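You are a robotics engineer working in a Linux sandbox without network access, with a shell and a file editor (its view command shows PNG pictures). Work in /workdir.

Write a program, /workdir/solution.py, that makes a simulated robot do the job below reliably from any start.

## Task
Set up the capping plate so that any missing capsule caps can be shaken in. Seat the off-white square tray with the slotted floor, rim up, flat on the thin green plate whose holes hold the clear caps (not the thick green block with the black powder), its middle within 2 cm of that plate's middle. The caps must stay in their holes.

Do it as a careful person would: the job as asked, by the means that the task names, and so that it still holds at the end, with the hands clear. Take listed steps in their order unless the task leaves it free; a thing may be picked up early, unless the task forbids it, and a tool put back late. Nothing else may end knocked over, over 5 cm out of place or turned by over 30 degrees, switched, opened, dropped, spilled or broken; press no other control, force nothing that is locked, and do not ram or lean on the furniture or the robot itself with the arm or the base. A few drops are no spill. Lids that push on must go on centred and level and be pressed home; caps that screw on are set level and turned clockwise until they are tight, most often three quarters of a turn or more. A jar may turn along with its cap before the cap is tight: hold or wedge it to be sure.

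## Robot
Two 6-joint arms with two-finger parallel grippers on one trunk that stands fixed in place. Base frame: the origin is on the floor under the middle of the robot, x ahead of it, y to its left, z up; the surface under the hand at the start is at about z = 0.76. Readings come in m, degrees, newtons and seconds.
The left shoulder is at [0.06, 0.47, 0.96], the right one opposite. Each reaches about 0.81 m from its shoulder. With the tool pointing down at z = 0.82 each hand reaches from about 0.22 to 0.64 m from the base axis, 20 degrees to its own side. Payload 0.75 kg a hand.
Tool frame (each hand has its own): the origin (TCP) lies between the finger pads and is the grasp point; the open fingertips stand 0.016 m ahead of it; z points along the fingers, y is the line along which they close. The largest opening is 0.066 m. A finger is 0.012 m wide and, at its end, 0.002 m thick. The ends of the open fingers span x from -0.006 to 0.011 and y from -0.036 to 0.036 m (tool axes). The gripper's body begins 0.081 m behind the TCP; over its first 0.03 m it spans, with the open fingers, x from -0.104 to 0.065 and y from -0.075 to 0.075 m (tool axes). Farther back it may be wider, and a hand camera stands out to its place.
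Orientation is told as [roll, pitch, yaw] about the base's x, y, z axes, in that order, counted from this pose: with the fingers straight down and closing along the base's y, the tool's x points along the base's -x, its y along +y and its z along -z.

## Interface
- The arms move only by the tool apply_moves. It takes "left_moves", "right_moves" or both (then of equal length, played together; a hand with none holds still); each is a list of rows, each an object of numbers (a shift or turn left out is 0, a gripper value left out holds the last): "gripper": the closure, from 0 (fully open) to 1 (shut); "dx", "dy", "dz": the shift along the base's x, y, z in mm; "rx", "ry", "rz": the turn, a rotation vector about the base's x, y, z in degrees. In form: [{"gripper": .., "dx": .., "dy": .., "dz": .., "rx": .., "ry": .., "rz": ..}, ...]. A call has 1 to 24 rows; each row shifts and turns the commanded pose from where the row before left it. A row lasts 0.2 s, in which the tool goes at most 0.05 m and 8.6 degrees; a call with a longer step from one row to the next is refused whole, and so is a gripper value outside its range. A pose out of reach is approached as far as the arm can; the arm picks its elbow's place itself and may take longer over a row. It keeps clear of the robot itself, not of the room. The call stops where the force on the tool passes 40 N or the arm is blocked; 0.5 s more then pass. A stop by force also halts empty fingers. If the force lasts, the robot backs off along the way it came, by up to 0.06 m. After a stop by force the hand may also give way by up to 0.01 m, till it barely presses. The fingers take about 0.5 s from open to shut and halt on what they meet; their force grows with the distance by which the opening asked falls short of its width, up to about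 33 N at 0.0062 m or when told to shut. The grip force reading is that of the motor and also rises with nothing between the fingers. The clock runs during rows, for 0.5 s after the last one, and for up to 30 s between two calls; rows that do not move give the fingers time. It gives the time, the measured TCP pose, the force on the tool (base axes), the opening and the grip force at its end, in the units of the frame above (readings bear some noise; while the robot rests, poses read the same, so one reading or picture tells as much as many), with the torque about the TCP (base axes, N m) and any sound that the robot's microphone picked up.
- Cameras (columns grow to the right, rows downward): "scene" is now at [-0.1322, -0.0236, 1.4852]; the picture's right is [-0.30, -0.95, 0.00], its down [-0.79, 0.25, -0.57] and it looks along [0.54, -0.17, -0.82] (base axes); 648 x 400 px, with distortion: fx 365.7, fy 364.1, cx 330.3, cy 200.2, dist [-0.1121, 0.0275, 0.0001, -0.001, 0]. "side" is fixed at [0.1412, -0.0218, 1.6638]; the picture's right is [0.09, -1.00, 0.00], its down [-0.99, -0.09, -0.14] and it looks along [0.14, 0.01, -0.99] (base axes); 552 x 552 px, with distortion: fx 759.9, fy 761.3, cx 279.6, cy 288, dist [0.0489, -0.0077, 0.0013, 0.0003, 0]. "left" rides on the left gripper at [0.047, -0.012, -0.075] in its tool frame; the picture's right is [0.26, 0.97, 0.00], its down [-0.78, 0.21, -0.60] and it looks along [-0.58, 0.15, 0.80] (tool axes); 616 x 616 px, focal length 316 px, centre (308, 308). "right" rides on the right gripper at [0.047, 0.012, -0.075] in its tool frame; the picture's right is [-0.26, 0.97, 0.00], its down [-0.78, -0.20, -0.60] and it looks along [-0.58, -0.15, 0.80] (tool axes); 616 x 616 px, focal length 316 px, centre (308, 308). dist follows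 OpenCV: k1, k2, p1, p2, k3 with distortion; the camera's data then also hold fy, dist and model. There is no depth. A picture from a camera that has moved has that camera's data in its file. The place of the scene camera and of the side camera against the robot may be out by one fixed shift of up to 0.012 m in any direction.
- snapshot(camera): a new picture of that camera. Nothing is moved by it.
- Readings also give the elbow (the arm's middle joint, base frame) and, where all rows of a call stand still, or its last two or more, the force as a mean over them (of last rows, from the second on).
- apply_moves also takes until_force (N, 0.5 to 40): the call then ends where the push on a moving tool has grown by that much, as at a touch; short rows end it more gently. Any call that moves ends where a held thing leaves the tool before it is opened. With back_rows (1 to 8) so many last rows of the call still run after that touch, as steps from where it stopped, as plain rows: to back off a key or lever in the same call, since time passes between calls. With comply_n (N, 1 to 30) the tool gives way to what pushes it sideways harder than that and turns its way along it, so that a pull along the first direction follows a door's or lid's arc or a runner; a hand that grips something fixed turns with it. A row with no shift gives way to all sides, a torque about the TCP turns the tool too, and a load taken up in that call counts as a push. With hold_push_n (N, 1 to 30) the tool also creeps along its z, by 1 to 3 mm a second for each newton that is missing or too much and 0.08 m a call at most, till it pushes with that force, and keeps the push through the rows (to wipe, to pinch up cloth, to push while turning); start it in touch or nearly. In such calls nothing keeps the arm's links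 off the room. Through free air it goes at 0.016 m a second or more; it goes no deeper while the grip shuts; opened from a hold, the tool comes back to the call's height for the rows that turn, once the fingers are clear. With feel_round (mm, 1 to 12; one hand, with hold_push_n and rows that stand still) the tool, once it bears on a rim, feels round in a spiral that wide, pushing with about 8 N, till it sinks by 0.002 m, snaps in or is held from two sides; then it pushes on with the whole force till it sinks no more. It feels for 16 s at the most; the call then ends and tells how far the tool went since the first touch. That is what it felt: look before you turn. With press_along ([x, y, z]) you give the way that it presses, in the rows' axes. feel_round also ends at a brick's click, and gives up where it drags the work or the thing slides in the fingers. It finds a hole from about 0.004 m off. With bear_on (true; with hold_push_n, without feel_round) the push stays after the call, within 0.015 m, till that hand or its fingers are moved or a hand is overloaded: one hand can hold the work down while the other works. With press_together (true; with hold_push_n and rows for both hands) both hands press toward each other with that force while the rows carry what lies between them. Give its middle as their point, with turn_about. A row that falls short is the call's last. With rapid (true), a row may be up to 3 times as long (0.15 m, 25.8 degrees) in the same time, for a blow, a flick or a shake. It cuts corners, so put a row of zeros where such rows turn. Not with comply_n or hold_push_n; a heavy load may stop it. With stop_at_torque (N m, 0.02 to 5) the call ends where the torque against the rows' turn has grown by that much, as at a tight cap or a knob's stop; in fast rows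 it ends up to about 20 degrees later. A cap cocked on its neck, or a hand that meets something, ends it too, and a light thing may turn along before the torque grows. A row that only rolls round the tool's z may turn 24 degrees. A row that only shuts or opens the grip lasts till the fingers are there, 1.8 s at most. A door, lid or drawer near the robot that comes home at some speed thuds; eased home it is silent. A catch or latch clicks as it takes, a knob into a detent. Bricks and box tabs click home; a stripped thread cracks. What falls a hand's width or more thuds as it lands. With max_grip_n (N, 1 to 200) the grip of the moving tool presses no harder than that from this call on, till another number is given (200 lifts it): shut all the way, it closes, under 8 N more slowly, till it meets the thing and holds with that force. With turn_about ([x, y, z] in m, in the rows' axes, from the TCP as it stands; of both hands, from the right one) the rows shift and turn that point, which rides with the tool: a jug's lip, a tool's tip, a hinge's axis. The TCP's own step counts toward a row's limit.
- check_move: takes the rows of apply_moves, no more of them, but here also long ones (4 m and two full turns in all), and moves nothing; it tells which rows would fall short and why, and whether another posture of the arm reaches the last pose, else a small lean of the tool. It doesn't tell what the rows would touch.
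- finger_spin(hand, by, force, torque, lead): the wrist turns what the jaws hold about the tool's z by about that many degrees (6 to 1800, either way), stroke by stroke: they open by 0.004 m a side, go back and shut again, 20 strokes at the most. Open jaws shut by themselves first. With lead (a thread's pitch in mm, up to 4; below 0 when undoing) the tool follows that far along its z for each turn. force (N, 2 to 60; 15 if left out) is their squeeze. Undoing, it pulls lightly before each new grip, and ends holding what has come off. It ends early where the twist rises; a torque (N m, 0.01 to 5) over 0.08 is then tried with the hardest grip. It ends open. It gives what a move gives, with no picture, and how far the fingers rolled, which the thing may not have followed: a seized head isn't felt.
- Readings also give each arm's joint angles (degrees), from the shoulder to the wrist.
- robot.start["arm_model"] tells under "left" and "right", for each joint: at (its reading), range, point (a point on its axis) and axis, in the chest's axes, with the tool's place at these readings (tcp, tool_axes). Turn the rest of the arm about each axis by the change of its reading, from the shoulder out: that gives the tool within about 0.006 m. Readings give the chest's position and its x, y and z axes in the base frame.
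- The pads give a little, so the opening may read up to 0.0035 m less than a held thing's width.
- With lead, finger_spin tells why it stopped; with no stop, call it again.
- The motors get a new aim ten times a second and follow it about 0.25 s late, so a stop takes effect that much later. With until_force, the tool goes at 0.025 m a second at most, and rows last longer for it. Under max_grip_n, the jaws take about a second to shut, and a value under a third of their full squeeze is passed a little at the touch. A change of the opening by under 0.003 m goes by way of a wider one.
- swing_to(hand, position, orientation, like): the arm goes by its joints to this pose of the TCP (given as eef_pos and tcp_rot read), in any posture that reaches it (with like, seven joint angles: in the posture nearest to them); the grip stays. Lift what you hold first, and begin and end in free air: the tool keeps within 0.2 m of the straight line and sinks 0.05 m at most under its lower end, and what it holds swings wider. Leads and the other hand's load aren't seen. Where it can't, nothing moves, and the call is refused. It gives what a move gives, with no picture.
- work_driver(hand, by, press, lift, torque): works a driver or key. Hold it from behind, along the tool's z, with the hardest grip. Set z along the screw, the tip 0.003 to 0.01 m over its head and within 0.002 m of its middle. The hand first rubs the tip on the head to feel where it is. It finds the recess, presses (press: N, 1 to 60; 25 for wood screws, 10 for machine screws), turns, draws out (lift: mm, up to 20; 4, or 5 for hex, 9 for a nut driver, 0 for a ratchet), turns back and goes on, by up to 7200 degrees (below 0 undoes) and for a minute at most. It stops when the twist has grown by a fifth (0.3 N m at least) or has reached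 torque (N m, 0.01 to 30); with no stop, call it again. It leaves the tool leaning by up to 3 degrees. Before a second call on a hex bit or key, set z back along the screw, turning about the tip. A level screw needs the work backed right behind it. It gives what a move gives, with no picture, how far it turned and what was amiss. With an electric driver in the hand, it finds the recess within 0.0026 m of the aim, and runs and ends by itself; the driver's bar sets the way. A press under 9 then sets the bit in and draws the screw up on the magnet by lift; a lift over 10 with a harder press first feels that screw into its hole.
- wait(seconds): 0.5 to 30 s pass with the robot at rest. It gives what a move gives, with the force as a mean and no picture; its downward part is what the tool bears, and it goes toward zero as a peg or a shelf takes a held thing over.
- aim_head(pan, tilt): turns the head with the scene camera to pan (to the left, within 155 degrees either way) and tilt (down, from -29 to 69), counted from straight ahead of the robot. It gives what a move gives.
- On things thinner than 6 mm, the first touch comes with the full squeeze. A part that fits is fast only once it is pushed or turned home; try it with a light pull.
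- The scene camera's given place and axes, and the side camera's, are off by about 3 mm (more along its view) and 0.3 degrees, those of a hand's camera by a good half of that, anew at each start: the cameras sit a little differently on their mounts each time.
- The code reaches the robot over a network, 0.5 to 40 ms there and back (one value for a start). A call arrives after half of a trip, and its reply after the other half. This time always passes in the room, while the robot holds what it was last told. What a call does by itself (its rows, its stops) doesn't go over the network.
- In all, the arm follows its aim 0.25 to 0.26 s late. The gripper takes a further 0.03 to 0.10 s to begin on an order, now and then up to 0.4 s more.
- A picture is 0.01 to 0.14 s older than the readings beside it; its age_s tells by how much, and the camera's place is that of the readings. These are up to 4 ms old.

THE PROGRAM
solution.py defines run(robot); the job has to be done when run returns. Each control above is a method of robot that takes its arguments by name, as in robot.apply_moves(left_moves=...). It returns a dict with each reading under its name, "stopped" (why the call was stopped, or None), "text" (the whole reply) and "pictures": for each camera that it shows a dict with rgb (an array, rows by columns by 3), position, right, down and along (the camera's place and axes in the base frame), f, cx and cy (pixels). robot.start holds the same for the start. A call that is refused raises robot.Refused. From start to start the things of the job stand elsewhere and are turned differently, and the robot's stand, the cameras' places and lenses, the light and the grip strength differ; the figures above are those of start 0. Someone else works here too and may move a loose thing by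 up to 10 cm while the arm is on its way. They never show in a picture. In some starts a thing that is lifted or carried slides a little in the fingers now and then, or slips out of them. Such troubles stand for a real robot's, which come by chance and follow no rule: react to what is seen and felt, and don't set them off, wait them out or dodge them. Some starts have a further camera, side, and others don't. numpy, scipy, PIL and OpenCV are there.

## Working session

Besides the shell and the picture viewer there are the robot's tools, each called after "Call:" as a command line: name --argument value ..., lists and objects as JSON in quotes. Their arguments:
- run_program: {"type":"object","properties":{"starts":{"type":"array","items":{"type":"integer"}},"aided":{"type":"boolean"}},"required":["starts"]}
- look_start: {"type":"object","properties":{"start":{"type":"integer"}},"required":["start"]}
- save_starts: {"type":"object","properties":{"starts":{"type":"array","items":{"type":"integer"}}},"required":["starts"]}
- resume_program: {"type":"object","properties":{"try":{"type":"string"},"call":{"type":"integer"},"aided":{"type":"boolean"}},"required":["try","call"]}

Start 0 reads:
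t: 0.0
left_eef_pos: [0.3833, 0.1674, 0.9671]
left_tcp_rot: [0.5, 0.5, -0.1]
left_force: [-0.3, 0.0, -0.1]
left_torque: [0.0, 0.0, -0.02]
left_gripper_width: 0.0658
left_grip_force: 0.1
left_joint angles: [43.1, 18.4, 0.0, 83.0, 0.0, 79.4, 43.0]
left_elbow: [0.1688, 0.3667, 1.2258]
right_eef_pos: [0.3692, -0.1964, 1.0165]
right_tcp_rot: [-0.4, 0.5, 0.1]
right_force: [0.3, 0.0, -0.3]
right_torque: [0.04, -0.01, -0.01]
right_gripper_width: 0.0659
right_grip_force: 0.1
right_joint angles: [41.5, 11.1, 0.0, 84.0, 0.0, 85.6, 41.3]
right_elbow: [0.1481, -0.393, 1.2416]
chest position: [-0.0, -0.0001, 0.9601]
chest axes: [[1.0, -0.0002, 0.0], [0.0002, 1.0, 0.0], [0.0, 0.0, 1.0]]
head pan, tilt: [-17.6, 55.5]
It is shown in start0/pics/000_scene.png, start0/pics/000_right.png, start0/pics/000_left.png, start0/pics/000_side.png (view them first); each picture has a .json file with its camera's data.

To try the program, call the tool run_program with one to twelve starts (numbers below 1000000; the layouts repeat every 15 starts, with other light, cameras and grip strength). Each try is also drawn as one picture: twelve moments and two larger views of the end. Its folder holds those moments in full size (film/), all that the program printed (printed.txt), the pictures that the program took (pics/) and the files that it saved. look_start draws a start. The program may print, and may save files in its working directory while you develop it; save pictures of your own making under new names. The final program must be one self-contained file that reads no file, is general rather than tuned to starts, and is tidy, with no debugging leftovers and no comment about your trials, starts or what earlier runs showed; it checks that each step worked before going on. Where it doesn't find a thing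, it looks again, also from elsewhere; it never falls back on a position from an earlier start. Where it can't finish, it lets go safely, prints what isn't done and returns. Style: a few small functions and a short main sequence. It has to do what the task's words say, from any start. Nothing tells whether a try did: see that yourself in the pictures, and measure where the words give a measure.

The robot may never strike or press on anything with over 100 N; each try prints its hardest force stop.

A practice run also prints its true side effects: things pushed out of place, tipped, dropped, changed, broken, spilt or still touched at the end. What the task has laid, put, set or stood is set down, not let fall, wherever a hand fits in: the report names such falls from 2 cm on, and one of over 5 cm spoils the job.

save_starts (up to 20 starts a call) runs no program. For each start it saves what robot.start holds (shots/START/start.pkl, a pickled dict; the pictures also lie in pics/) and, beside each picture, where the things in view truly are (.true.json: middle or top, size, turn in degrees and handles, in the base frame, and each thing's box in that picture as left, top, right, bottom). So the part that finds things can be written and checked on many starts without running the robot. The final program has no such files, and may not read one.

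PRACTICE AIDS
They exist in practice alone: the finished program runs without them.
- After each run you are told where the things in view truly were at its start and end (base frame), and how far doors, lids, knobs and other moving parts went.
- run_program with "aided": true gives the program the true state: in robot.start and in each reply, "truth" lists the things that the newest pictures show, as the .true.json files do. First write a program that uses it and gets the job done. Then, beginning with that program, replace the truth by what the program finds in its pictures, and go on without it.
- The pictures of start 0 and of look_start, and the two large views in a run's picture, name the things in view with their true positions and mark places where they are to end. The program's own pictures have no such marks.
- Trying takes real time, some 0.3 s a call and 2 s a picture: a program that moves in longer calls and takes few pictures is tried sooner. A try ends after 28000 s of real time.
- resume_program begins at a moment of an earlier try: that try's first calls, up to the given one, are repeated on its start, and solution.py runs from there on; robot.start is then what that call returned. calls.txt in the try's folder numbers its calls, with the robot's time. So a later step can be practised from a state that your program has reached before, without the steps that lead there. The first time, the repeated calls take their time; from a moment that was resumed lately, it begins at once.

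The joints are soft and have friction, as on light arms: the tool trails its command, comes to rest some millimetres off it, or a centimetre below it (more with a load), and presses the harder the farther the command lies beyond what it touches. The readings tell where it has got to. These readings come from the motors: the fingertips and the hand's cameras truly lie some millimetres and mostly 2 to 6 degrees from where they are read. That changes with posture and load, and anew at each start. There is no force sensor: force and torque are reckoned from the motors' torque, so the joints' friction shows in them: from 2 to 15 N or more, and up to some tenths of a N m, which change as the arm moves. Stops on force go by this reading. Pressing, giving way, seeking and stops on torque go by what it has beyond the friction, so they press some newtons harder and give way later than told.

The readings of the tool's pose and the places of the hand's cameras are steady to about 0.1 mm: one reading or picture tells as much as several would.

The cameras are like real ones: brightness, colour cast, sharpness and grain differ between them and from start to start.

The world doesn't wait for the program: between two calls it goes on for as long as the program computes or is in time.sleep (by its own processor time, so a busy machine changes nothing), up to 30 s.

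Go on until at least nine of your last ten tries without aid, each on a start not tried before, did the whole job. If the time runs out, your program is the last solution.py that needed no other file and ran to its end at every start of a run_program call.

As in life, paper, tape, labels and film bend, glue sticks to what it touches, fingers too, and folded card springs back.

```bash
cd /workdir; ls -laR . | head -60; nproc; python3 -c "import cv2, scipy, numpy; print(cv2.__version__, scipy.__version__, numpy.__version__)"; pip list 2>/dev/null | head -50
```

```text
.:
total 16
drwxr-xr-x  4 agent agent 4096 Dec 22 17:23 .
drwxr-xr-x 22 root  root  4096 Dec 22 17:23 ..
drwxr-xr-x  2 agent agent 4096 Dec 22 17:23 pics
drwxr-xr-x  3 agent agent 4096 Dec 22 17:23 start0

./pics:
total 8
drwxr-xr-x 2 agent agent 4096 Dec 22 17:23 .
drwxr-xr-x 4 agent agent 4096 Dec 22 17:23 ..

./start0:
total 12
drwxr-xr-x 3 agent agent 4096 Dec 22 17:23 .
drwxr-xr-x 4 agent agent 4096 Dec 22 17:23 ..
drwxr-xr-x 2 agent agent 4096 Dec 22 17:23 pics

./start0/pics:
total 1620
drwxr-xr-x 2 agent agent   4096 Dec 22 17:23 .
drwxr-xr-x 3 agent agent   4096 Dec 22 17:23 ..
-rw-r--r-- 1 agent agent    197 Jan  1  1970 000_left.json
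-rw-r--r-- 1 agent agent 483359 Jan  1  1970 000_left.png
-rw-r--r-- 1 agent agent    198 Jan  1  1970 000_right.json
-rw-r--r-- 1 agent agent 459857 Jan  1  1970 000_right.png
-rw-r--r-- 1 agent agent    278 Jan  1  1970 000_scene.json
-rw-r--r-- 1 agent agent 322881 Jan  1  1970 000_scene.png
-rw-r--r-- 1 agent agent    277 Jan  1  1970 000_side.json
-rw-r--r-- 1 agent agent 357352 Jan  1  1970 000_side.png
2
4.12.0 1.16.1 2.3.5
```

View /workdir/start0/pics/000_scene.png

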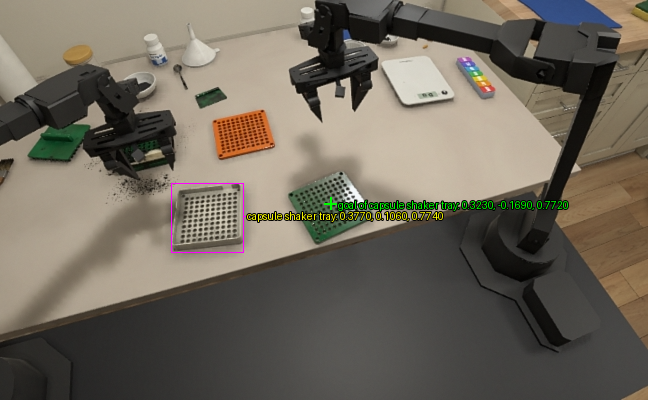

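View /workdir/start0/pics/000_right.png

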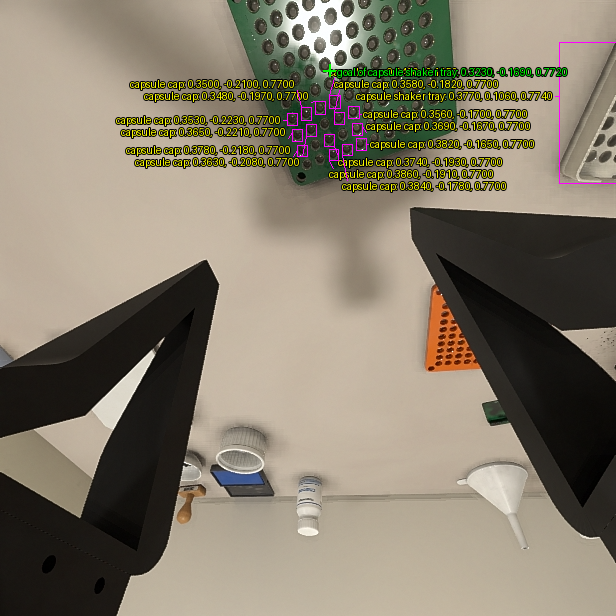

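View /workdir/start0/pics/000_left.png

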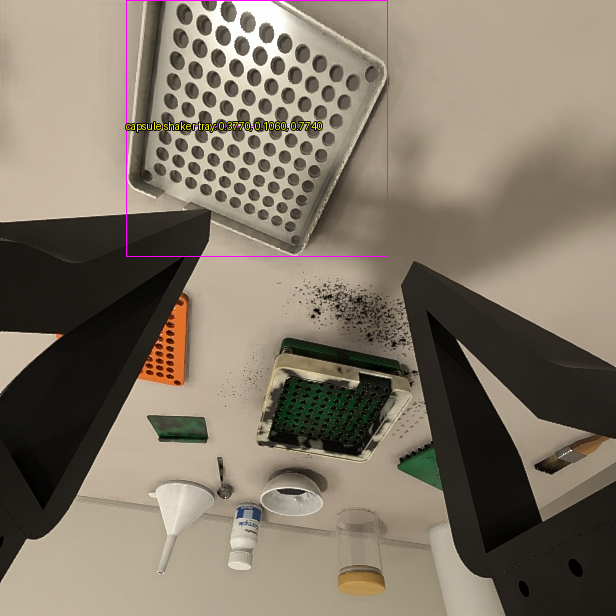

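View /workdir/start0/pics/000_side.png

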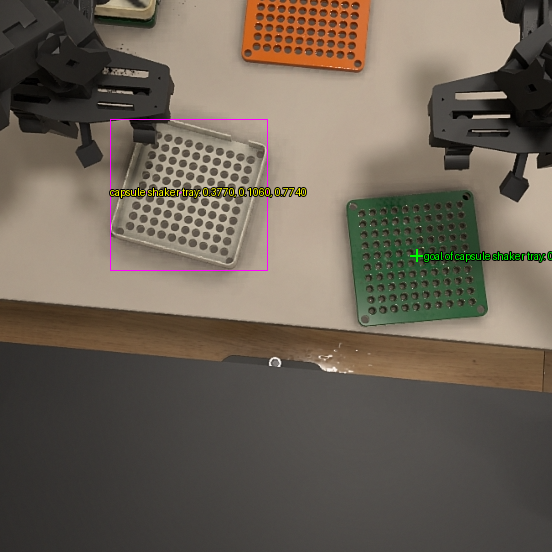

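Call:
save_starts --starts '[0,1,2,3,4,5,6,7,8,9,10,11,12,13,14]'

```text
shots/0: start.pkl, pics/000_scene.true.json, pics/000_right.true.json, pics/000_left.true.json, pics/000_side.true.json
shots/1: start.pkl, pics/000_scene.true.json, pics/000_right.true.json, pics/000_left.true.json, pics/000_side.true.json
shots/2: start.pkl, pics/000_scene.true.json, pics/000_right.true.json, pics/000_left.true.json, pics/000_side.true.json
shots/3: start.pkl, pics/000_scene.true.json, pics/000_right.true.json, pics/000_left.true.json, pics/000_side.true.json
shots/4: start.pkl, pics/000_scene.true.json, pics/000_right.true.json, pics/000_left.true.json, pics/000_side.true.json
shots/5: start.pkl, pics/000_scene.true.json, pics/000_right.true.json, pics/000_left.true.json, pics/000_side.true.json
shots/6: start.pkl, pics/000_scene.true.json, pics/000_right.true.json, pics/000_left.true.json, pics/000_side.true.json
shots/7: start.pkl, pics/000_scene.true.json, pics/000_right.true.json, pics/000_left.true.json, pics/000_side.true.json
shots/8: start.pkl, pics/000_scene.true.json, pics/000_right.true.json, pics/000_left.true.json, pics/000_side.true.json
shots/9: start.pkl, pics/000_scene.true.json, pics/000_right.true.json, pics/000_left.true.json, pics/000_side.true.json
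shots/10: start.pkl, pics/000_scene.true.json, pics/000_right.true.json, pics/000_left.true.json, pics/000_side.true.json
shots/11: start.pkl, pics/000_scene.true.json, pics/000_right.true.json, pics/000_left.true.json, pics/000_side.true.json
shots/12: start.pkl, pics/000_scene.true.json, pics/000_right.true.json, pics/000_left.true.json, pics/000_side.true.json
shots/13: start.pkl, pics/000_scene.true.json, pics/000_right.true.json, pics/000_left.true.json, pics/000_side.true.json
shots/14: start.pkl, pics/000_scene.true.json, pics/000_right.true.json, pics/000_left.true.json, pics/000_side.true.json
```

```bash
cd /workdir; cat start0/pics/*.json; ls -R shots | head -40
```

```text
{"position": [0.3379, 0.1547, 1.0423], "right": [-0.2532, 0.9673, 0.0095], "down": [0.7812, 0.1987, 0.5918], "along": [0.5706, 0.1574, -0.806], "f": 316.2, "cx": 308.0, "cy": 308.0, "age_s": 0.032}{"position": [0.3219, -0.1849, 1.0916], "right": [0.2541, 0.9672, -0.01], "down": [0.7808, -0.199, 0.5922], "along": [0.5707, -0.1583, -0.8057], "f": 316.2, "cx": 308.0, "cy": 308.0, "age_s": 0.041}{"position": [-0.1322, -0.0236, 1.4852], "right": [-0.3021, -0.9533, 0.0], "down": [-0.7852, 0.2489, -0.567], "along": [0.5405, -0.1713, -0.8237], "f": 365.7, "cx": 330.3, "cy": 200.2, "fy": 364.1, "dist": [-0.1121, 0.0275, 0.0001, -0.001, 0], "model": "radial", "age_s": 0.021}{"position": [0.1412, -0.0218, 1.6638], "right": [0.0941, -0.9956, 0.0], "down": [-0.9854, -0.0932, -0.1423], "along": [0.1416, 0.0134, -0.9898], "f": 759.9, "cx": 279.6, "cy": 288.0, "fy": 761.3, "dist": [0.0489, -0.0077, 0.0013, 0.0003, 0], "model": "radial", "age_s": 0.031}shots:
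0
1
10
11
12
13
14
2
3
4
5
6
7
8
9

shots/0:
pics
start.pkl

shots/0/pics:
000_left.json
000_left.png
000_left.true.json
000_right.json
000_right.png
000_right.true.json
000_scene.json
000_scene.png
000_scene.true.json
000_side.json
000_side.png
000_side.true.json

shots/1:
pics
start.pkl

shots/1/pics:
```

```bash
cd /workdir; python3 -c "
import pickle, json
s=pickle.load(open('shots/0/start.pkl','rb'))
for k,v in s.items():
    if k=='pictures':
        for c,p in v.items(): print(c,{a:(b.shape if a=='rgb' else b) for a,b in p.items()})
    else: print(k,repr(v))
"; cat shots/0/pics/000_scene.true.json | head -c 3000; echo; cat shots/0/pics/000_right.true.json | head -c 2000
```

```text
stopped None
text 't: 0.0\nleft_eef_pos: [0.3833, 0.1674, 0.9671]\nleft_tcp_rot: [0.5, 0.5, -0.1]\nleft_force: [-0.3, 0.0, -0.1]\nleft_torque: [0.0, 0.0, -0.02]\nleft_gripper_width: 0.0658\nleft_grip_force: 0.1\nleft_joint angles: [43.1, 18.4, 0.0, 83.0, 0.0, 79.4, 43.0]\nleft_elbow: [0.1688, 0.3667, 1.2258]\nright_eef_pos: [0.3692, -0.1964, 1.0165]\nright_tcp_rot: [-0.4, 0.5, 0.1]\nright_force: [0.3, 0.0, -0.3]\nright_torque: [0.04, -0.01, -0.01]\nright_gripper_width: 0.0659\nright_grip_force: 0.1\nright_joint angles: [41.5, 11.1, 0.0, 84.0, 0.0, 85.6, 41.3]\nright_elbow: [0.1481, -0.393, 1.2416]\nchest position: [-0.0, -0.0001, 0.9601]\nchest axes: [[1.0, -0.0002, 0.0], [0.0002, 1.0, 0.0], [0.0, 0.0, 1.0]]\nhead pan, tilt: [-17.6, 55.5]'
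t 0.0
left_eef_pos [0.3833, 0.1674, 0.9671]
left_tcp_rot [0.5, 0.5, -0.1]
left_force [-0.3, 0.0, -0.1]
left_torque [0.0, 0.0, -0.02]
left_gripper_width 0.0658
left_grip_force 0.1
left_joint angles [43.1, 18.4, 0.0, 83.0, 0.0, 79.4, 43.0]
left_elbow [0.1688, 0.3667, 1.2258]
right_eef_pos [0.3692, -0.1964, 1.0165]
right_tcp_rot [-0.4, 0.5, 0.1]
right_force [0.3, 0.0, -0.3]
right_torque [0.04, -0.01, -0.01]
right_gripper_width 0.0659
right_grip_force 0.1
right_joint angles [41.5, 11.1, 0.0, 84.0, 0.0, 85.6, 41.3]
right_elbow [0.1481, -0.393, 1.2416]
chest position [-0.0, -0.0001, 0.9601]
chest axes [[1.0, -0.0002, 0.0], [0.0002, 1.0, 0.0], [0.0, 0.0, 1.0]]
head pan, tilt [-17.6, 55.5]
scene {'position': array([-0.1322, -0.0236,  1.4852]), 'right': array([-0.3021, -0.9533,  0.    ]), 'down': array([-0.7852,  0.2489, -0.567 ]), 'along': array([ 0.5405, -0.1713, -0.8237]), 'f': 365.7, 'cx': 330.3, 'cy': 200.2, 'fy': 364.1, 'dist': array([-1.121e-01,  2.750e-02,  1.000e-04, -1.000e-03,  0.000e+00]), 'model': 'radial', 'age_s': 0.021, 'rgb': (400, 648, 3)}
right {'position': array([ 0.3219, -0.1849,  1.0916]), 'right': array([ 0.2541,  0.9672, -0.01  ]), 'down': array([ 0.7808, -0.199 ,  0.5922]), 'along': array([ 0.5707, -0.1583, -0.8057]), 'f': 316.2, 'cx': 308.0, 'cy': 308.0, 'age_s': 0.041, 'rgb': (616, 616, 3)}
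left {'position': array([0.3379, 0.1547, 1.0423]), 'right': array([-0.2532,  0.9673,  0.0095]), 'down': array([0.7812, 0.1987, 0.5918]), 'along': array([ 0.5706,  0.1574, -0.806 ]), 'f': 316.2, 'cx': 308.0, 'cy': 308.0, 'age_s': 0.032, 'rgb': (616, 616, 3)}
side {'position': array([ 0.1412, -0.0218,  1.6638]), 'right': array([ 0.0941, -0.9956,  0.    ]), 'down': array([-0.9854, -0.0932, -0.1423]), 'along': array([ 0.1416,  0.0134, -0.9898]), 'f': 759.9, 'cx': 279.6, 'cy': 288.0, 'fy': 761.3, 'dist': array([ 0.0489, -0.0077,  0.0013,  0.0003,  0.    ]), 'model': 'radial', 'age_s': 0.031, 'rgb': (552, 552, 3)}
arm_model {'left': {'at': [43.13, 18.37, 0.0, 82.97, 0.01, 79.36, 42.96], 'range': [[-175.0, 175.0], [-104.0, 70.0], [0.0, 0.0], [2.0, 178.0], [-175.0, 175.0], [-105.0, 126.0], [-175.0, 175.0]], 'point': [[0.06, 0.47, -0.0481], [0.06, 0.47, 0.0], [0.06, 0.47, 0.0], [0.1703, 0.3667, 0.2659], [0.3134, 0.2327, 0.2266], [0.3849, 0.1656, 0.2069], [0.384, 0.1665, 0.1022]], 'axis': [[0.0, 0.0, -1.0], [0.6836, 0.7298, 0.0], [0.0, 0.0, 0.0], [0.6836, 0.7298, 0.0], [-0.7156, 0.6703, 0.1967], [0.6836, 0.7299, -0.0003], [0.0092, -0.0083, 0.9999]], 'slides': [False, False, False, False, False, False, False], 'tcp': [0.3832, 0.1673, 0.0072], 'tool_axes': [[-1.0, 0.0021, 0.0084], [0.0021, 1.0, 0.0082], [-0.0084, 0.0083, -0.9999]]}, 'right': {'at': [41.49, 11.1, 0.0, 84.01, 0.01, 85.55, 41.29], 'range': [[-175.0, 175.0], [-104.0, 70.0], [0.0, 0.0], [2.0, 178.0], [-175.0, 175.0], [-105.0, 126.0], [-175.0, 175.0]], 'point': [[0.06, -0.47, -0.048], [0.06, -0.47, 0.0], [0.06, -0.47, 0.0], [0.147, -0.393, 0.2829], [0.2963, -0.261, 0.2651], [0.3709, -0.1951, 0.2562], [0.3699, -0.1958, 0.1515]], 'axis': [[0.0, 0.0, 1.0], [-0.6625, 0.7491, 0.0], [0.0, 0.0, 0.0], [-0.6625, 0.7491, 0.0], [0.7461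, 0.6599, -0.0891], [-0.6625, 0.7491, 0.0002], [-0.0088, -0.0075, -0.9999]], 'slides': [False, False, False, False, False, False, False], 'tcp': [0.3692, -0.1966, 0.0565], 'tool_axes': [[-1.0, -0.0026, 0.0081], [-0.0027, 1.0, -0.0075], [-0.008, -0.0075, -0.9999]]}}
{"time_s": 0.0, "things": [{"name": "capsule shaker tray", "centre": [0.377, 0.106, 0.774], "size": [0.153, 0.153, 0.028], "yaw": 80.0, "tilt": 0, "foot_top_z": [0.76, 0.788], "box": [171, 183, 243, 252]}, {"name": "capping plate face", "top": [0.323, -0.169, 0.772], "size": [0.152, 0.152], "yaw": 100.0}, {"name": "capsule cap", "centre": [0.374, -0.193, 0.77], "size": [0.009, 0.009, 0.012], "yaw": -167.0, "tilt": 0, "foot_top_z": [0.764, 0.776]}, {"name": "capsule cap", "centre": [0.363, -0.208, 0.77], "size": [0.009, 0.009, 0.012], "yaw": 105.0, "tilt": 0, "foot_top_z": [0.764, 0.776]}, {"name": "capsule cap", "centre": [0.386, -0.191, 0.77], "size": [0.009, 0.009, 0.012], "yaw": -167.0, "tilt": 0, "foot_top_z": [0.764, 0.776]}, {"name": "capsule cap", "centre": [0.358, -0.182, 0.77], "size": [0.009, 0.009, 0.012], "yaw": -44.0, "tilt": 0, "foot_top_z": [0.764, 0.776]}, {"name": "capsule cap", "centre": [0.378, -0.218, 0.77], "size": [0.009, 0.009, 0.012], "yaw": -132.0, "tilt": 0, "foot_top_z": [0.764, 0.776]}, {"name": "capsule cap", "centre": [0.365, -0.221, 0.77], "size": [0.009, 0.009, 0.012], "yaw": -18.0, "tilt": 0, "foot_top_z": [0.764, 0.776]}, {"name": "capsule cap", "centre": [0.348, -0.197, 0.77], "size": [0.009, 0.009, 0.012], "yaw": 25.0, "tilt": 0, "foot_top_z": [0.764, 0.776]}, {"name": "capsule cap", "centre": [0.35, -0.21, 0.77], "size": [0.009, 0.009, 0.012], "yaw": 39.0, "tilt": 0, "foot_top_z": [0.764, 0.776]}, {"name": "capsule cap", "centre": [0.384, -0.178, 0.77], "size": [0.009, 0.009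, 0.012], "yaw": 62.0, "tilt": 0, "foot_top_z": [0.764, 0.776]}, {"name": "capsule cap", "centre": [0.346, -0.185, 0.77], "size": [0.009, 0.009, 0.012], "yaw": -162.0, "tilt": 0, "foot_top_z": [0.764, 0.776]}, {"name": "capsule cap", "centre": [0.353, -0.223, 0.77], "size": [0.009, 0.009, 0.012], "yaw": 141.0, "tilt": 0, "foot_top_z": [0.764, 0.776]}, {"name": "capsule cap", "centre": [0.369, -0.167, 0.77], "size": [0.009, 0.009, 0.012], "yaw": -160.0, "tilt": 0, "foot_top_z": [0.764, 0.776]}, {"name": "capsule cap", "centre": [0.356, -0.17, 0.77], "size": [0.009, 0.009, 0.012], "yaw": 96.0, "tilt": 0, "foot_top_z": [0.764, 0.776]}, {"name": "capsule cap", "centre": [0.382, -0.165, 0.77], "size": [0.009, 0.009, 0.012], "yaw": 140.0, "tilt": 0, "foot_top_z": [0.764, 0.776]}]}
{"time_s": 0.0, "things": [{"name": "capsule shaker tray", "centre": [0.377, 0.106, 0.774], "size": [0.153, 0.153, 0.028], "yaw": 80.0, "tilt": 0, "foot_top_z": [0.76, 0.788], "box": [559, 42, 616, 183]}, {"name": "capping plate face", "top": [0.323, -0.169, 0.772], "size": [0.152, 0.152], "yaw": 100.0}, {"name": "capsule cap", "centre": [0.374, -0.193, 0.77], "size": [0.009, 0.009, 0.012], "yaw": -167.0, "tilt": 0, "foot_top_z": [0.764, 0.776], "box": [324, 134, 334, 146]}, {"name": "capsule cap", "centre": [0.363, -0.208, 0.77], "size": [0.009, 0.009, 0.012], "yaw": 105.0, "tilt": 0, "foot_top_z": [0.764, 0.776], "box": [306, 124, 316, 136]}, {"name": "capsule cap", "centre": [0.386, -0.191, 0.77], "size": [0.009, 0.009, 0.012], "yaw": -167.0, "tilt": 0, "foot_top_z": [0.764, 0.776], "box": [329, 149, 338, 160]}, {"name": "capsule cap", "centre": [0.358, -0.182, 0.77], "size": [0.009, 0.009, 0.012], "yaw": -44.0, "tilt": 0, "foot_top_z": [0.764, 0.776], "box": [334, 112, 344, 124]}, {"name": "capsule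 cap", "centre": [0.378, -0.218, 0.77], "size": [0.009, 0.009, 0.012], "yaw": -132.0, "tilt": 0, "foot_top_z": [0.764, 0.776], "box": [297, 145, 307, 156]}, {"name": "capsule cap", "centre": [0.365, -0.221, 0.77], "size": [0.009, 0.009, 0.012], "yaw": -18.0, "tilt": 0, "foot_top_z": [0.764, 0.776], "box": [292, 129, 302, 141]}, {"name": "capsule cap", "centre": [0.348, -0.197, 0.77], "size": [0.009, 0.009, 0.012], "yaw": 25.0, "tilt": 0, "foot_top_z": [0.764, 0.776], "box": [315, 101, 325, 114]}, {"name": "capsule cap", "centre": [0.35, -0.21, 0.77], "size": [0.009, 0.009, 0.012], "yaw": 39.0, "tilt": 0, "foot_top_z": [0.764, 0.776], "box": [301, 107, 311, 120]}, {"name": "capsule cap", "centre": [0.384, -0.178, 0.77], "size": [0.009, 0.009, 0.012], "yaw": 62.0, "tilt": 0, "foot_top_z": [0.764, 0.776], "box": [342, 144, 352, 155]}, {"name": "capsule cap", "centre": [0.346, -0.185, 0.77], "size": [0.009, 0.009, 0.012], "yaw": -162.0, "tilt": 0, "foot_top_z": [0.764, 0.7
```

```bash
cd /workdir; mkdir -p view; python3 -c "
import cv2, numpy as np
ims=[]
for i in range(15):
    im=cv2.imread(f'shots/{i}/pics/000_scene.png'); print(i, im.shape)
    im=cv2.resize(im,(648,400)); cv2.putText(im,str(i),(10,390),0,1,(0,0,255),2); ims.append(im)
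ims.append(np.zeros_like(ims[0]))
for k in range(3):
    g=ims[k*6:k*6+6]
    while len(g)<6: g.append(np.zeros_like(ims[0]))
    cv2.imwrite(f'view/scene{k}.png',np.vstack([np.hstack(g[j*2:j*2+2]) for j in range(3)]))
"
```

```text
0 (400, 648, 3)
1 (400, 648, 3)
2 (400, 648, 3)
3 (400, 648, 3)
4 (400, 648, 3)
5 (400, 648, 3)
6 (400, 648, 3)
7 (400, 648, 3)
8 (400, 648, 3)
9 (400, 648, 3)
10 (400, 648, 3)
11 (400, 648, 3)
12 (400, 648, 3)
13 (400, 648, 3)
14 (400, 648, 3)
```

View /workdir/view/scene0.png

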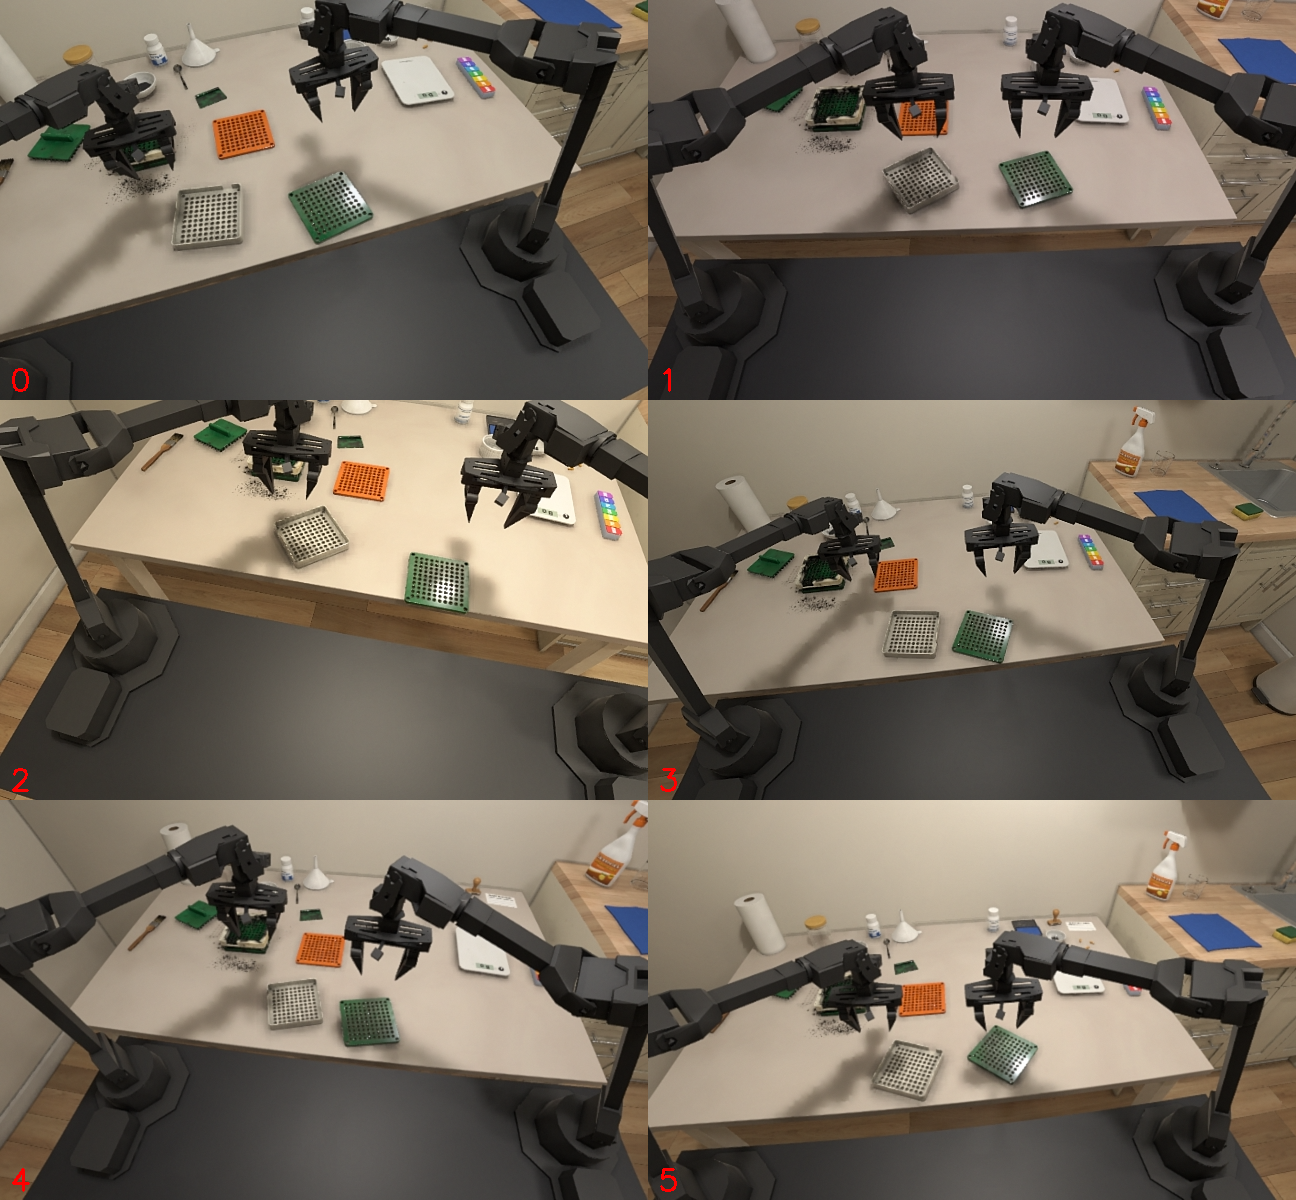

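View /workdir/view/scene1.png

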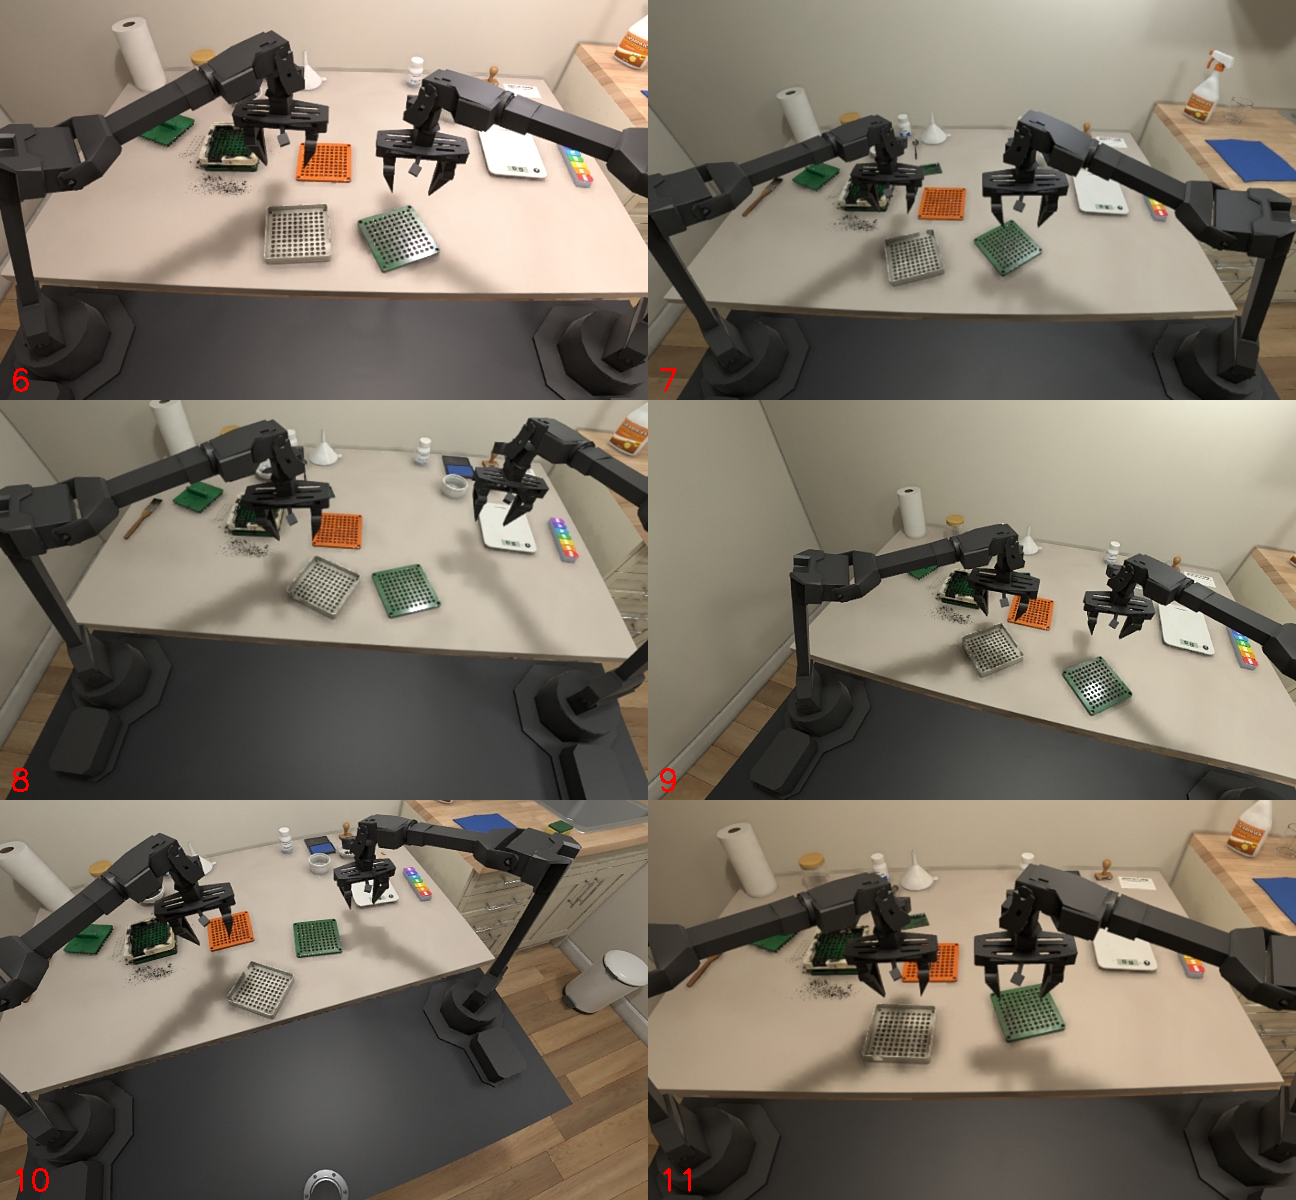

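View /workdir/view/scene2.png

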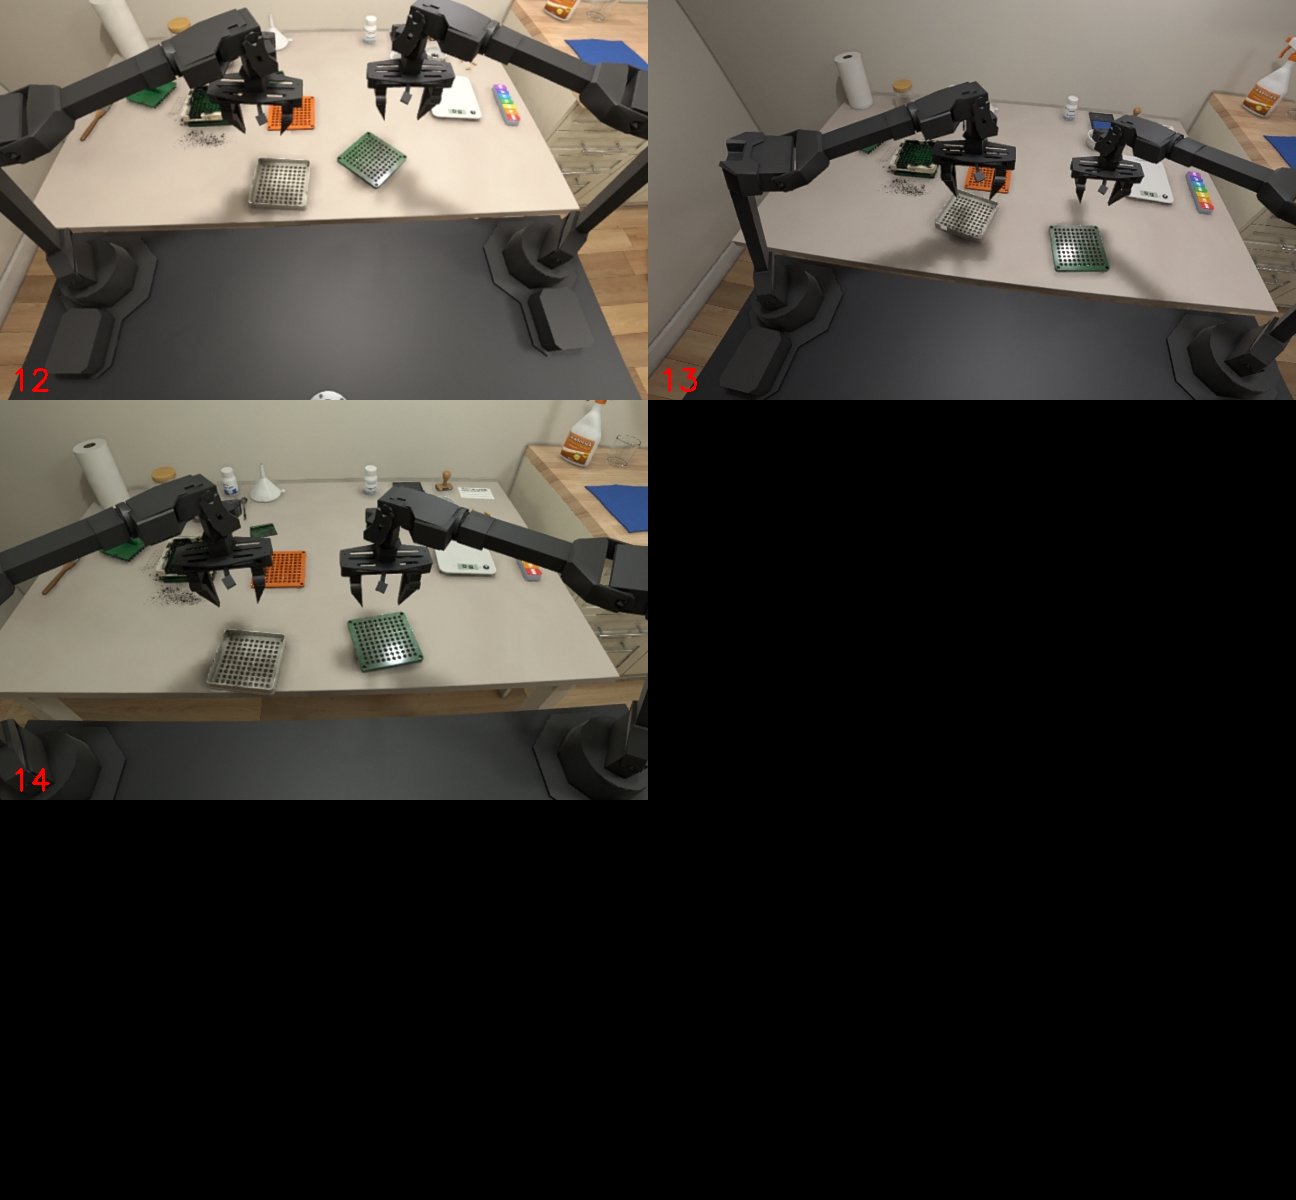

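```bash
cd /workdir; cat > truth.py <<'E'
import pickle, json, glob
import numpy as np
def load(i):
    s=pickle.load(open(f'shots/{i}/start.pkl','rb'))
    th={}
    caps={}
    for f in glob.glob(f'shots/{i}/pics/*.true.json'):
        for t in json.load(open(f))['things']:
            if t['name']=='capsule cap': caps[tuple(t['centre'])]=t
            else: th[t['name']]=t
    return s,th,list(caps.values())
if __name__=='__main__':
  for i in range(15):
    s,th,caps=load(i)
    t=th['capsule shaker tray']; p=th['capping plate face']
    print(i,list(th)[2:],'tray',t['centre'],t['size'],t['yaw'],t['tilt'],'plate',p['top'],p['size'],p['yaw'],len(caps),list(s['pictures'])[3:], s['left_eef_pos'],s['right_eef_pos'],s['head pan, tilt'], s['pictures']['scene']['position'], s['chest position'])
E
python3 truth.py
```

```text
0 [] tray [0.377, 0.106, 0.774] [0.153, 0.153, 0.028] 80.0 0 plate [0.323, -0.169, 0.772] [0.152, 0.152] 100.0 14 ['side'] [0.3833, 0.1674, 0.9671] [0.3692, -0.1964, 1.0165] [-17.6, 55.5] [-0.1322 -0.0236  1.4852] [-0.0, -0.0001, 0.9601]
1 ['capping plate', 'middle plate'] tray [0.428, 0.128, 0.774] [0.153, 0.153, 0.028] 32.0 0 plate [0.425, -0.174, 0.772] [0.152, 0.152] -72.0 5 ['side'] [0.3418, 0.0925, 1.0316] [0.3305, -0.1269, 1.0375] [-2.1, 55.5] [-0.1287 -0.0028  1.4851] [-0.0001, -0.0, 0.96]
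2 [] tray [0.47, 0.183, 0.774] [0.153, 0.153, 0.028] -142.0 0 plate [0.395, -0.153, 0.772] [0.152, 0.152] -91.0 14 ['side'] [0.3743, 0.1867, 1.0135] [0.376, -0.1832, 1.0166] [11.6, 58.8] [-0.1343  0.015   1.4807] [0.0001, 0.0002, 0.9601]
3 [] tray [0.357, 0.123, 0.774] [0.153, 0.153, 0.028] -9.0 0 plate [0.327, -0.087, 0.772] [0.152, 0.152] -114.0 14 ['side'] [0.4401, 0.2258, 0.9597] [0.3323, -0.1217, 1.0333] [-7.9, 50.5] [-0.1237 -0.0115  1.4921] [-0.0, 0.0, 0.9599]
4 ['capping plate'] tray [0.381, 0.181, 0.774] [0.153, 0.153, 0.028] -164.0 0 plate [0.35, -0.039, 0.772] [0.152, 0.152] -168.0 13 ['side'] [0.3454, 0.2363, 1.0684] [0.2871, -0.0394, 1.0522] [7.0, 52.6] [-0.1258  0.0099  1.4892] [0.0001, -0.0, 0.9599]
5 [] tray [0.389, 0.121, 0.774] [0.153, 0.153, 0.028] 68.0 0 plate [0.418, -0.145, 0.772] [0.152, 0.152] 48.0 14 ['side'] [0.382, 0.1692, 0.965] [0.3338, -0.1175, 0.9931] [-7.0, 43.5] [-0.1165 -0.0111  1.5029] [-0.0001, 0.0, 0.9601]
6 [] tray [0.372, 0.09, 0.774] [0.153, 0.153, 0.028] 5.0 0 plate [0.372, -0.149, 0.772] [0.152, 0.152] 112.0 14 ['side'] [0.3429, 0.0882, 1.0444] [0.3277, -0.1346, 0.9999] [2.0, 49.9] [-0.1222  0.0029  1.4931] [-0.0001, -0.0001, 0.9599]
7 ['capping plate', 'middle plate', 'powder guard frame', 'sprung hole plate', 'body plate'] tray [0.396, 0.197, 0.774] [0.153, 0.153, 0.028] 108.0 0 plate [0.444, -0.077, 0.772] [0.152, 0.152] 125.0 8 ['side'] [0.3681, 0.1986, 1.0032] [0.2823, -0.066, 1.055] [0.9, 43.9] [-1.1630e-01  1.4000e-03  1.5023e+00] [-0.0001, 0.0, 0.96]
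8 [] tray [0.394, 0.06, 0.774] [0.153, 0.153, 0.028] -116.0 0 plate [0.403, -0.165, 0.772] [0.152, 0.152] 19.0 14 ['side'] [0.3332, 0.1206, 1.0341] [0.4414, -0.3177, 1.0117] [4.1, 56.0] [-0.1294  0.0056  1.4845] [-0.0001, 0.0001, 0.96]
9 [] tray [0.414, 0.133, 0.774] [0.153, 0.153, 0.028] 41.0 0 plate [0.375, -0.197, 0.772] [0.152, 0.152] -52.0 14 ['side'] [0.3389, 0.102, 1.0271] [0.3853, -0.1621, 0.9851] [15.9, 43.1] [-0.1189  0.0251  1.5036] [-0.0001, -0.0002, 0.96]
10 [] tray [0.343, 0.025, 0.774] [0.153, 0.153, 0.028] 141.0 0 plate [0.494, -0.194, 0.772] [0.152, 0.152] -100.0 14 ['side'] [0.3437, 0.0872, 1.0301] [0.4019, -0.2999, 0.9719] [-18.3, 60.0] [-0.1381 -0.0229  1.4791] [0.0002, 0.0, 0.9599]
11 ['capping plate', 'middle plate', 'filled capsule body'] tray [0.378, 0.188, 0.774] [0.153, 0.153, 0.028] -93.0 0 plate [0.444, -0.115, 0.772] [0.152, 0.152] 14.0 6 ['side'] [0.3237, 0.1443, 0.9949] [0.2817, -0.0675, 1.0301] [-0.6, 49.7] [-1.2200e-01 -9.0000e-04  1.4933e+00] [-0.0, -0.0003, 0.9602]
12 ['capping plate'] tray [0.34, 0.107, 0.774] [0.153, 0.153, 0.028] -6.0 0 plate [0.422, -0.156, 0.772] [0.152, 0.152] -135.0 1 ['side'] [0.2701, 0.1061, 1.0602] [0.3114, -0.1682, 1.0528] [-2.5, 59.8] [-0.1341 -0.0032  1.4794] [0.0, -0.0, 0.96]
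13 [] tray [0.433, 0.13, 0.774] [0.153, 0.153, 0.028] -106.0 0 plate [0.364, -0.205, 0.772] [0.152, 0.152] 7.0 14 ['side'] [0.2801, 0.0751, 1.0518] [0.3693, -0.1963, 0.9777] [8.1, 48.7] [-0.1217  0.0121  1.4948] [-0.0, 0.0, 0.9601]
14 [] tray [0.354, 0.186, 0.774] [0.153, 0.153, 0.028] 172.0 0 plate [0.408, -0.137, 0.772] [0.152, 0.152] 100.0 14 ['side'] [0.3163, 0.1593, 1.0367] [0.3387, -0.1035, 1.0] [-1.5, 47.4] [-0.1195 -0.0022  1.4969] [0.0002, -0.0001, 0.96]
```

```bash
cd /workdir; python3 -c "
import cv2, numpy as np
ims=[]
for i in [0,1,2,3,4,5]:
    im=cv2.imread(f'shots/{i}/pics/000_left.png'); cv2.putText(im,str(i),(10,590),0,1,(0,0,255),2); ims.append(im[:400])
cv2.imwrite('view/left0.png',np.vstack([np.hstack(ims[j*2:j*2+2]) for j in range(3)]))
ims=[]
for i in [0,1,2,3,4,5]:
    im=cv2.imread(f'shots/{i}/pics/000_right.png'); cv2.putText(im,str(i),(10,590),0,1,(0,0,255),2); ims.append(im[:400])
cv2.imwrite('view/right0.png',np.vstack([np.hstack(ims[j*2:j*2+2]) for j in range(3)]))
"; cat shots/7/pics/000_scene.true.json | python3 -c "
import json,sys
for t in json.load(sys.stdin)['things']: print(t)"
```

```text
{'name': 'capsule shaker tray', 'centre': [0.396, 0.197, 0.774], 'size': [0.153, 0.153, 0.028], 'yaw': 108.0, 'tilt': 0, 'foot_top_z': [0.76, 0.788], 'box': [236, 228, 297, 288]}
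{'name': 'capping plate face', 'top': [0.444, -0.077, 0.772], 'size': [0.152, 0.152], 'yaw': 125.0}
{'name': 'capsule cap', 'centre': [0.427, -0.018, 0.77], 'size': [0.009, 0.009, 0.012], 'yaw': -134.0, 'tilt': 0, 'foot_top_z': [0.764, 0.776]}
{'name': 'capsule cap', 'centre': [0.438, -0.01, 0.77], 'size': [0.009, 0.009, 0.012], 'yaw': -83.0, 'tilt': 0, 'foot_top_z': [0.764, 0.776]}
{'name': 'capsule cap', 'centre': [0.434, -0.029, 0.77], 'size': [0.009, 0.009, 0.012], 'yaw': -170.0, 'tilt': 0, 'foot_top_z': [0.764, 0.776]}
{'name': 'capsule cap', 'centre': [0.466, -0.006, 0.77], 'size': [0.009, 0.009, 0.012], 'yaw': -176.0, 'tilt': 0, 'foot_top_z': [0.764, 0.776]}
{'name': 'capsule cap', 'centre': [0.456, -0.014, 0.77], 'size': [0.009, 0.009, 0.012], 'yaw': 37.0, 'tilt': 0, 'foot_top_z': [0.764, 0.776]}
{'name': 'capping plate', 'centre': [0.444, -0.077, 0.766], 'size': [0.153, 0.153, 0.012], 'yaw': 125.0, 'tilt': 0, 'foot_top_z': [0.76, 0.772], 'box': [326, 219, 395, 277]}
{'name': 'capsule cap', 'centre': [0.445, -0.021, 0.77], 'size': [0.009, 0.009, 0.012], 'yaw': -58.0, 'tilt': 0, 'foot_top_z': [0.764, 0.776]}
{'name': 'capsule cap', 'centre': [0.463, -0.025, 0.77], 'size': [0.009, 0.009, 0.012], 'yaw': -171.0, 'tilt': 0, 'foot_top_z': [0.764, 0.776]}
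{'name': 'capsule cap', 'centre': [0.471, -0.035, 0.77], 'size': [0.009, 0.009, 0.012], 'yaw': -119.0, 'tilt': 0, 'foot_top_z': [0.764, 0.776]}
{'name': 'middle plate', 'centre': [0.627, 0.136, 0.764], 'size': [0.153, 0.153, 0.009], 'yaw': -91.0, 'tilt': 0, 'foot_top_z': [0.76, 0.769], 'box': [270, 187, 318, 220]}
{'name': 'powder guard frame', 'centre': [0.66, 0.4, 0.802], 'size': [0.16, 0.16, 0.02], 'yaw': -90.0, 'tilt': 0, 'foot_top_z': [0.791, 0.812], 'box': [190, 171, 244, 207]}
{'name': 'sprung hole plate', 'centre': [0.66, 0.4, 0.793], 'moves': 'slides', 'axis': [0.0, 0.0, -1.0], 'now': -0.0, 'shut_open': [0.0, 0.014], 'box': [195, 184, 241, 208]}
{'name': 'body plate', 'centre': [0.66, 0.4, 0.784], 'size': [0.16, 0.153, 0.048], 'yaw': -90.0, 'tilt': 0, 'foot_top_z': [0.76, 0.807], 'box': [195, 186, 247, 212]}
```

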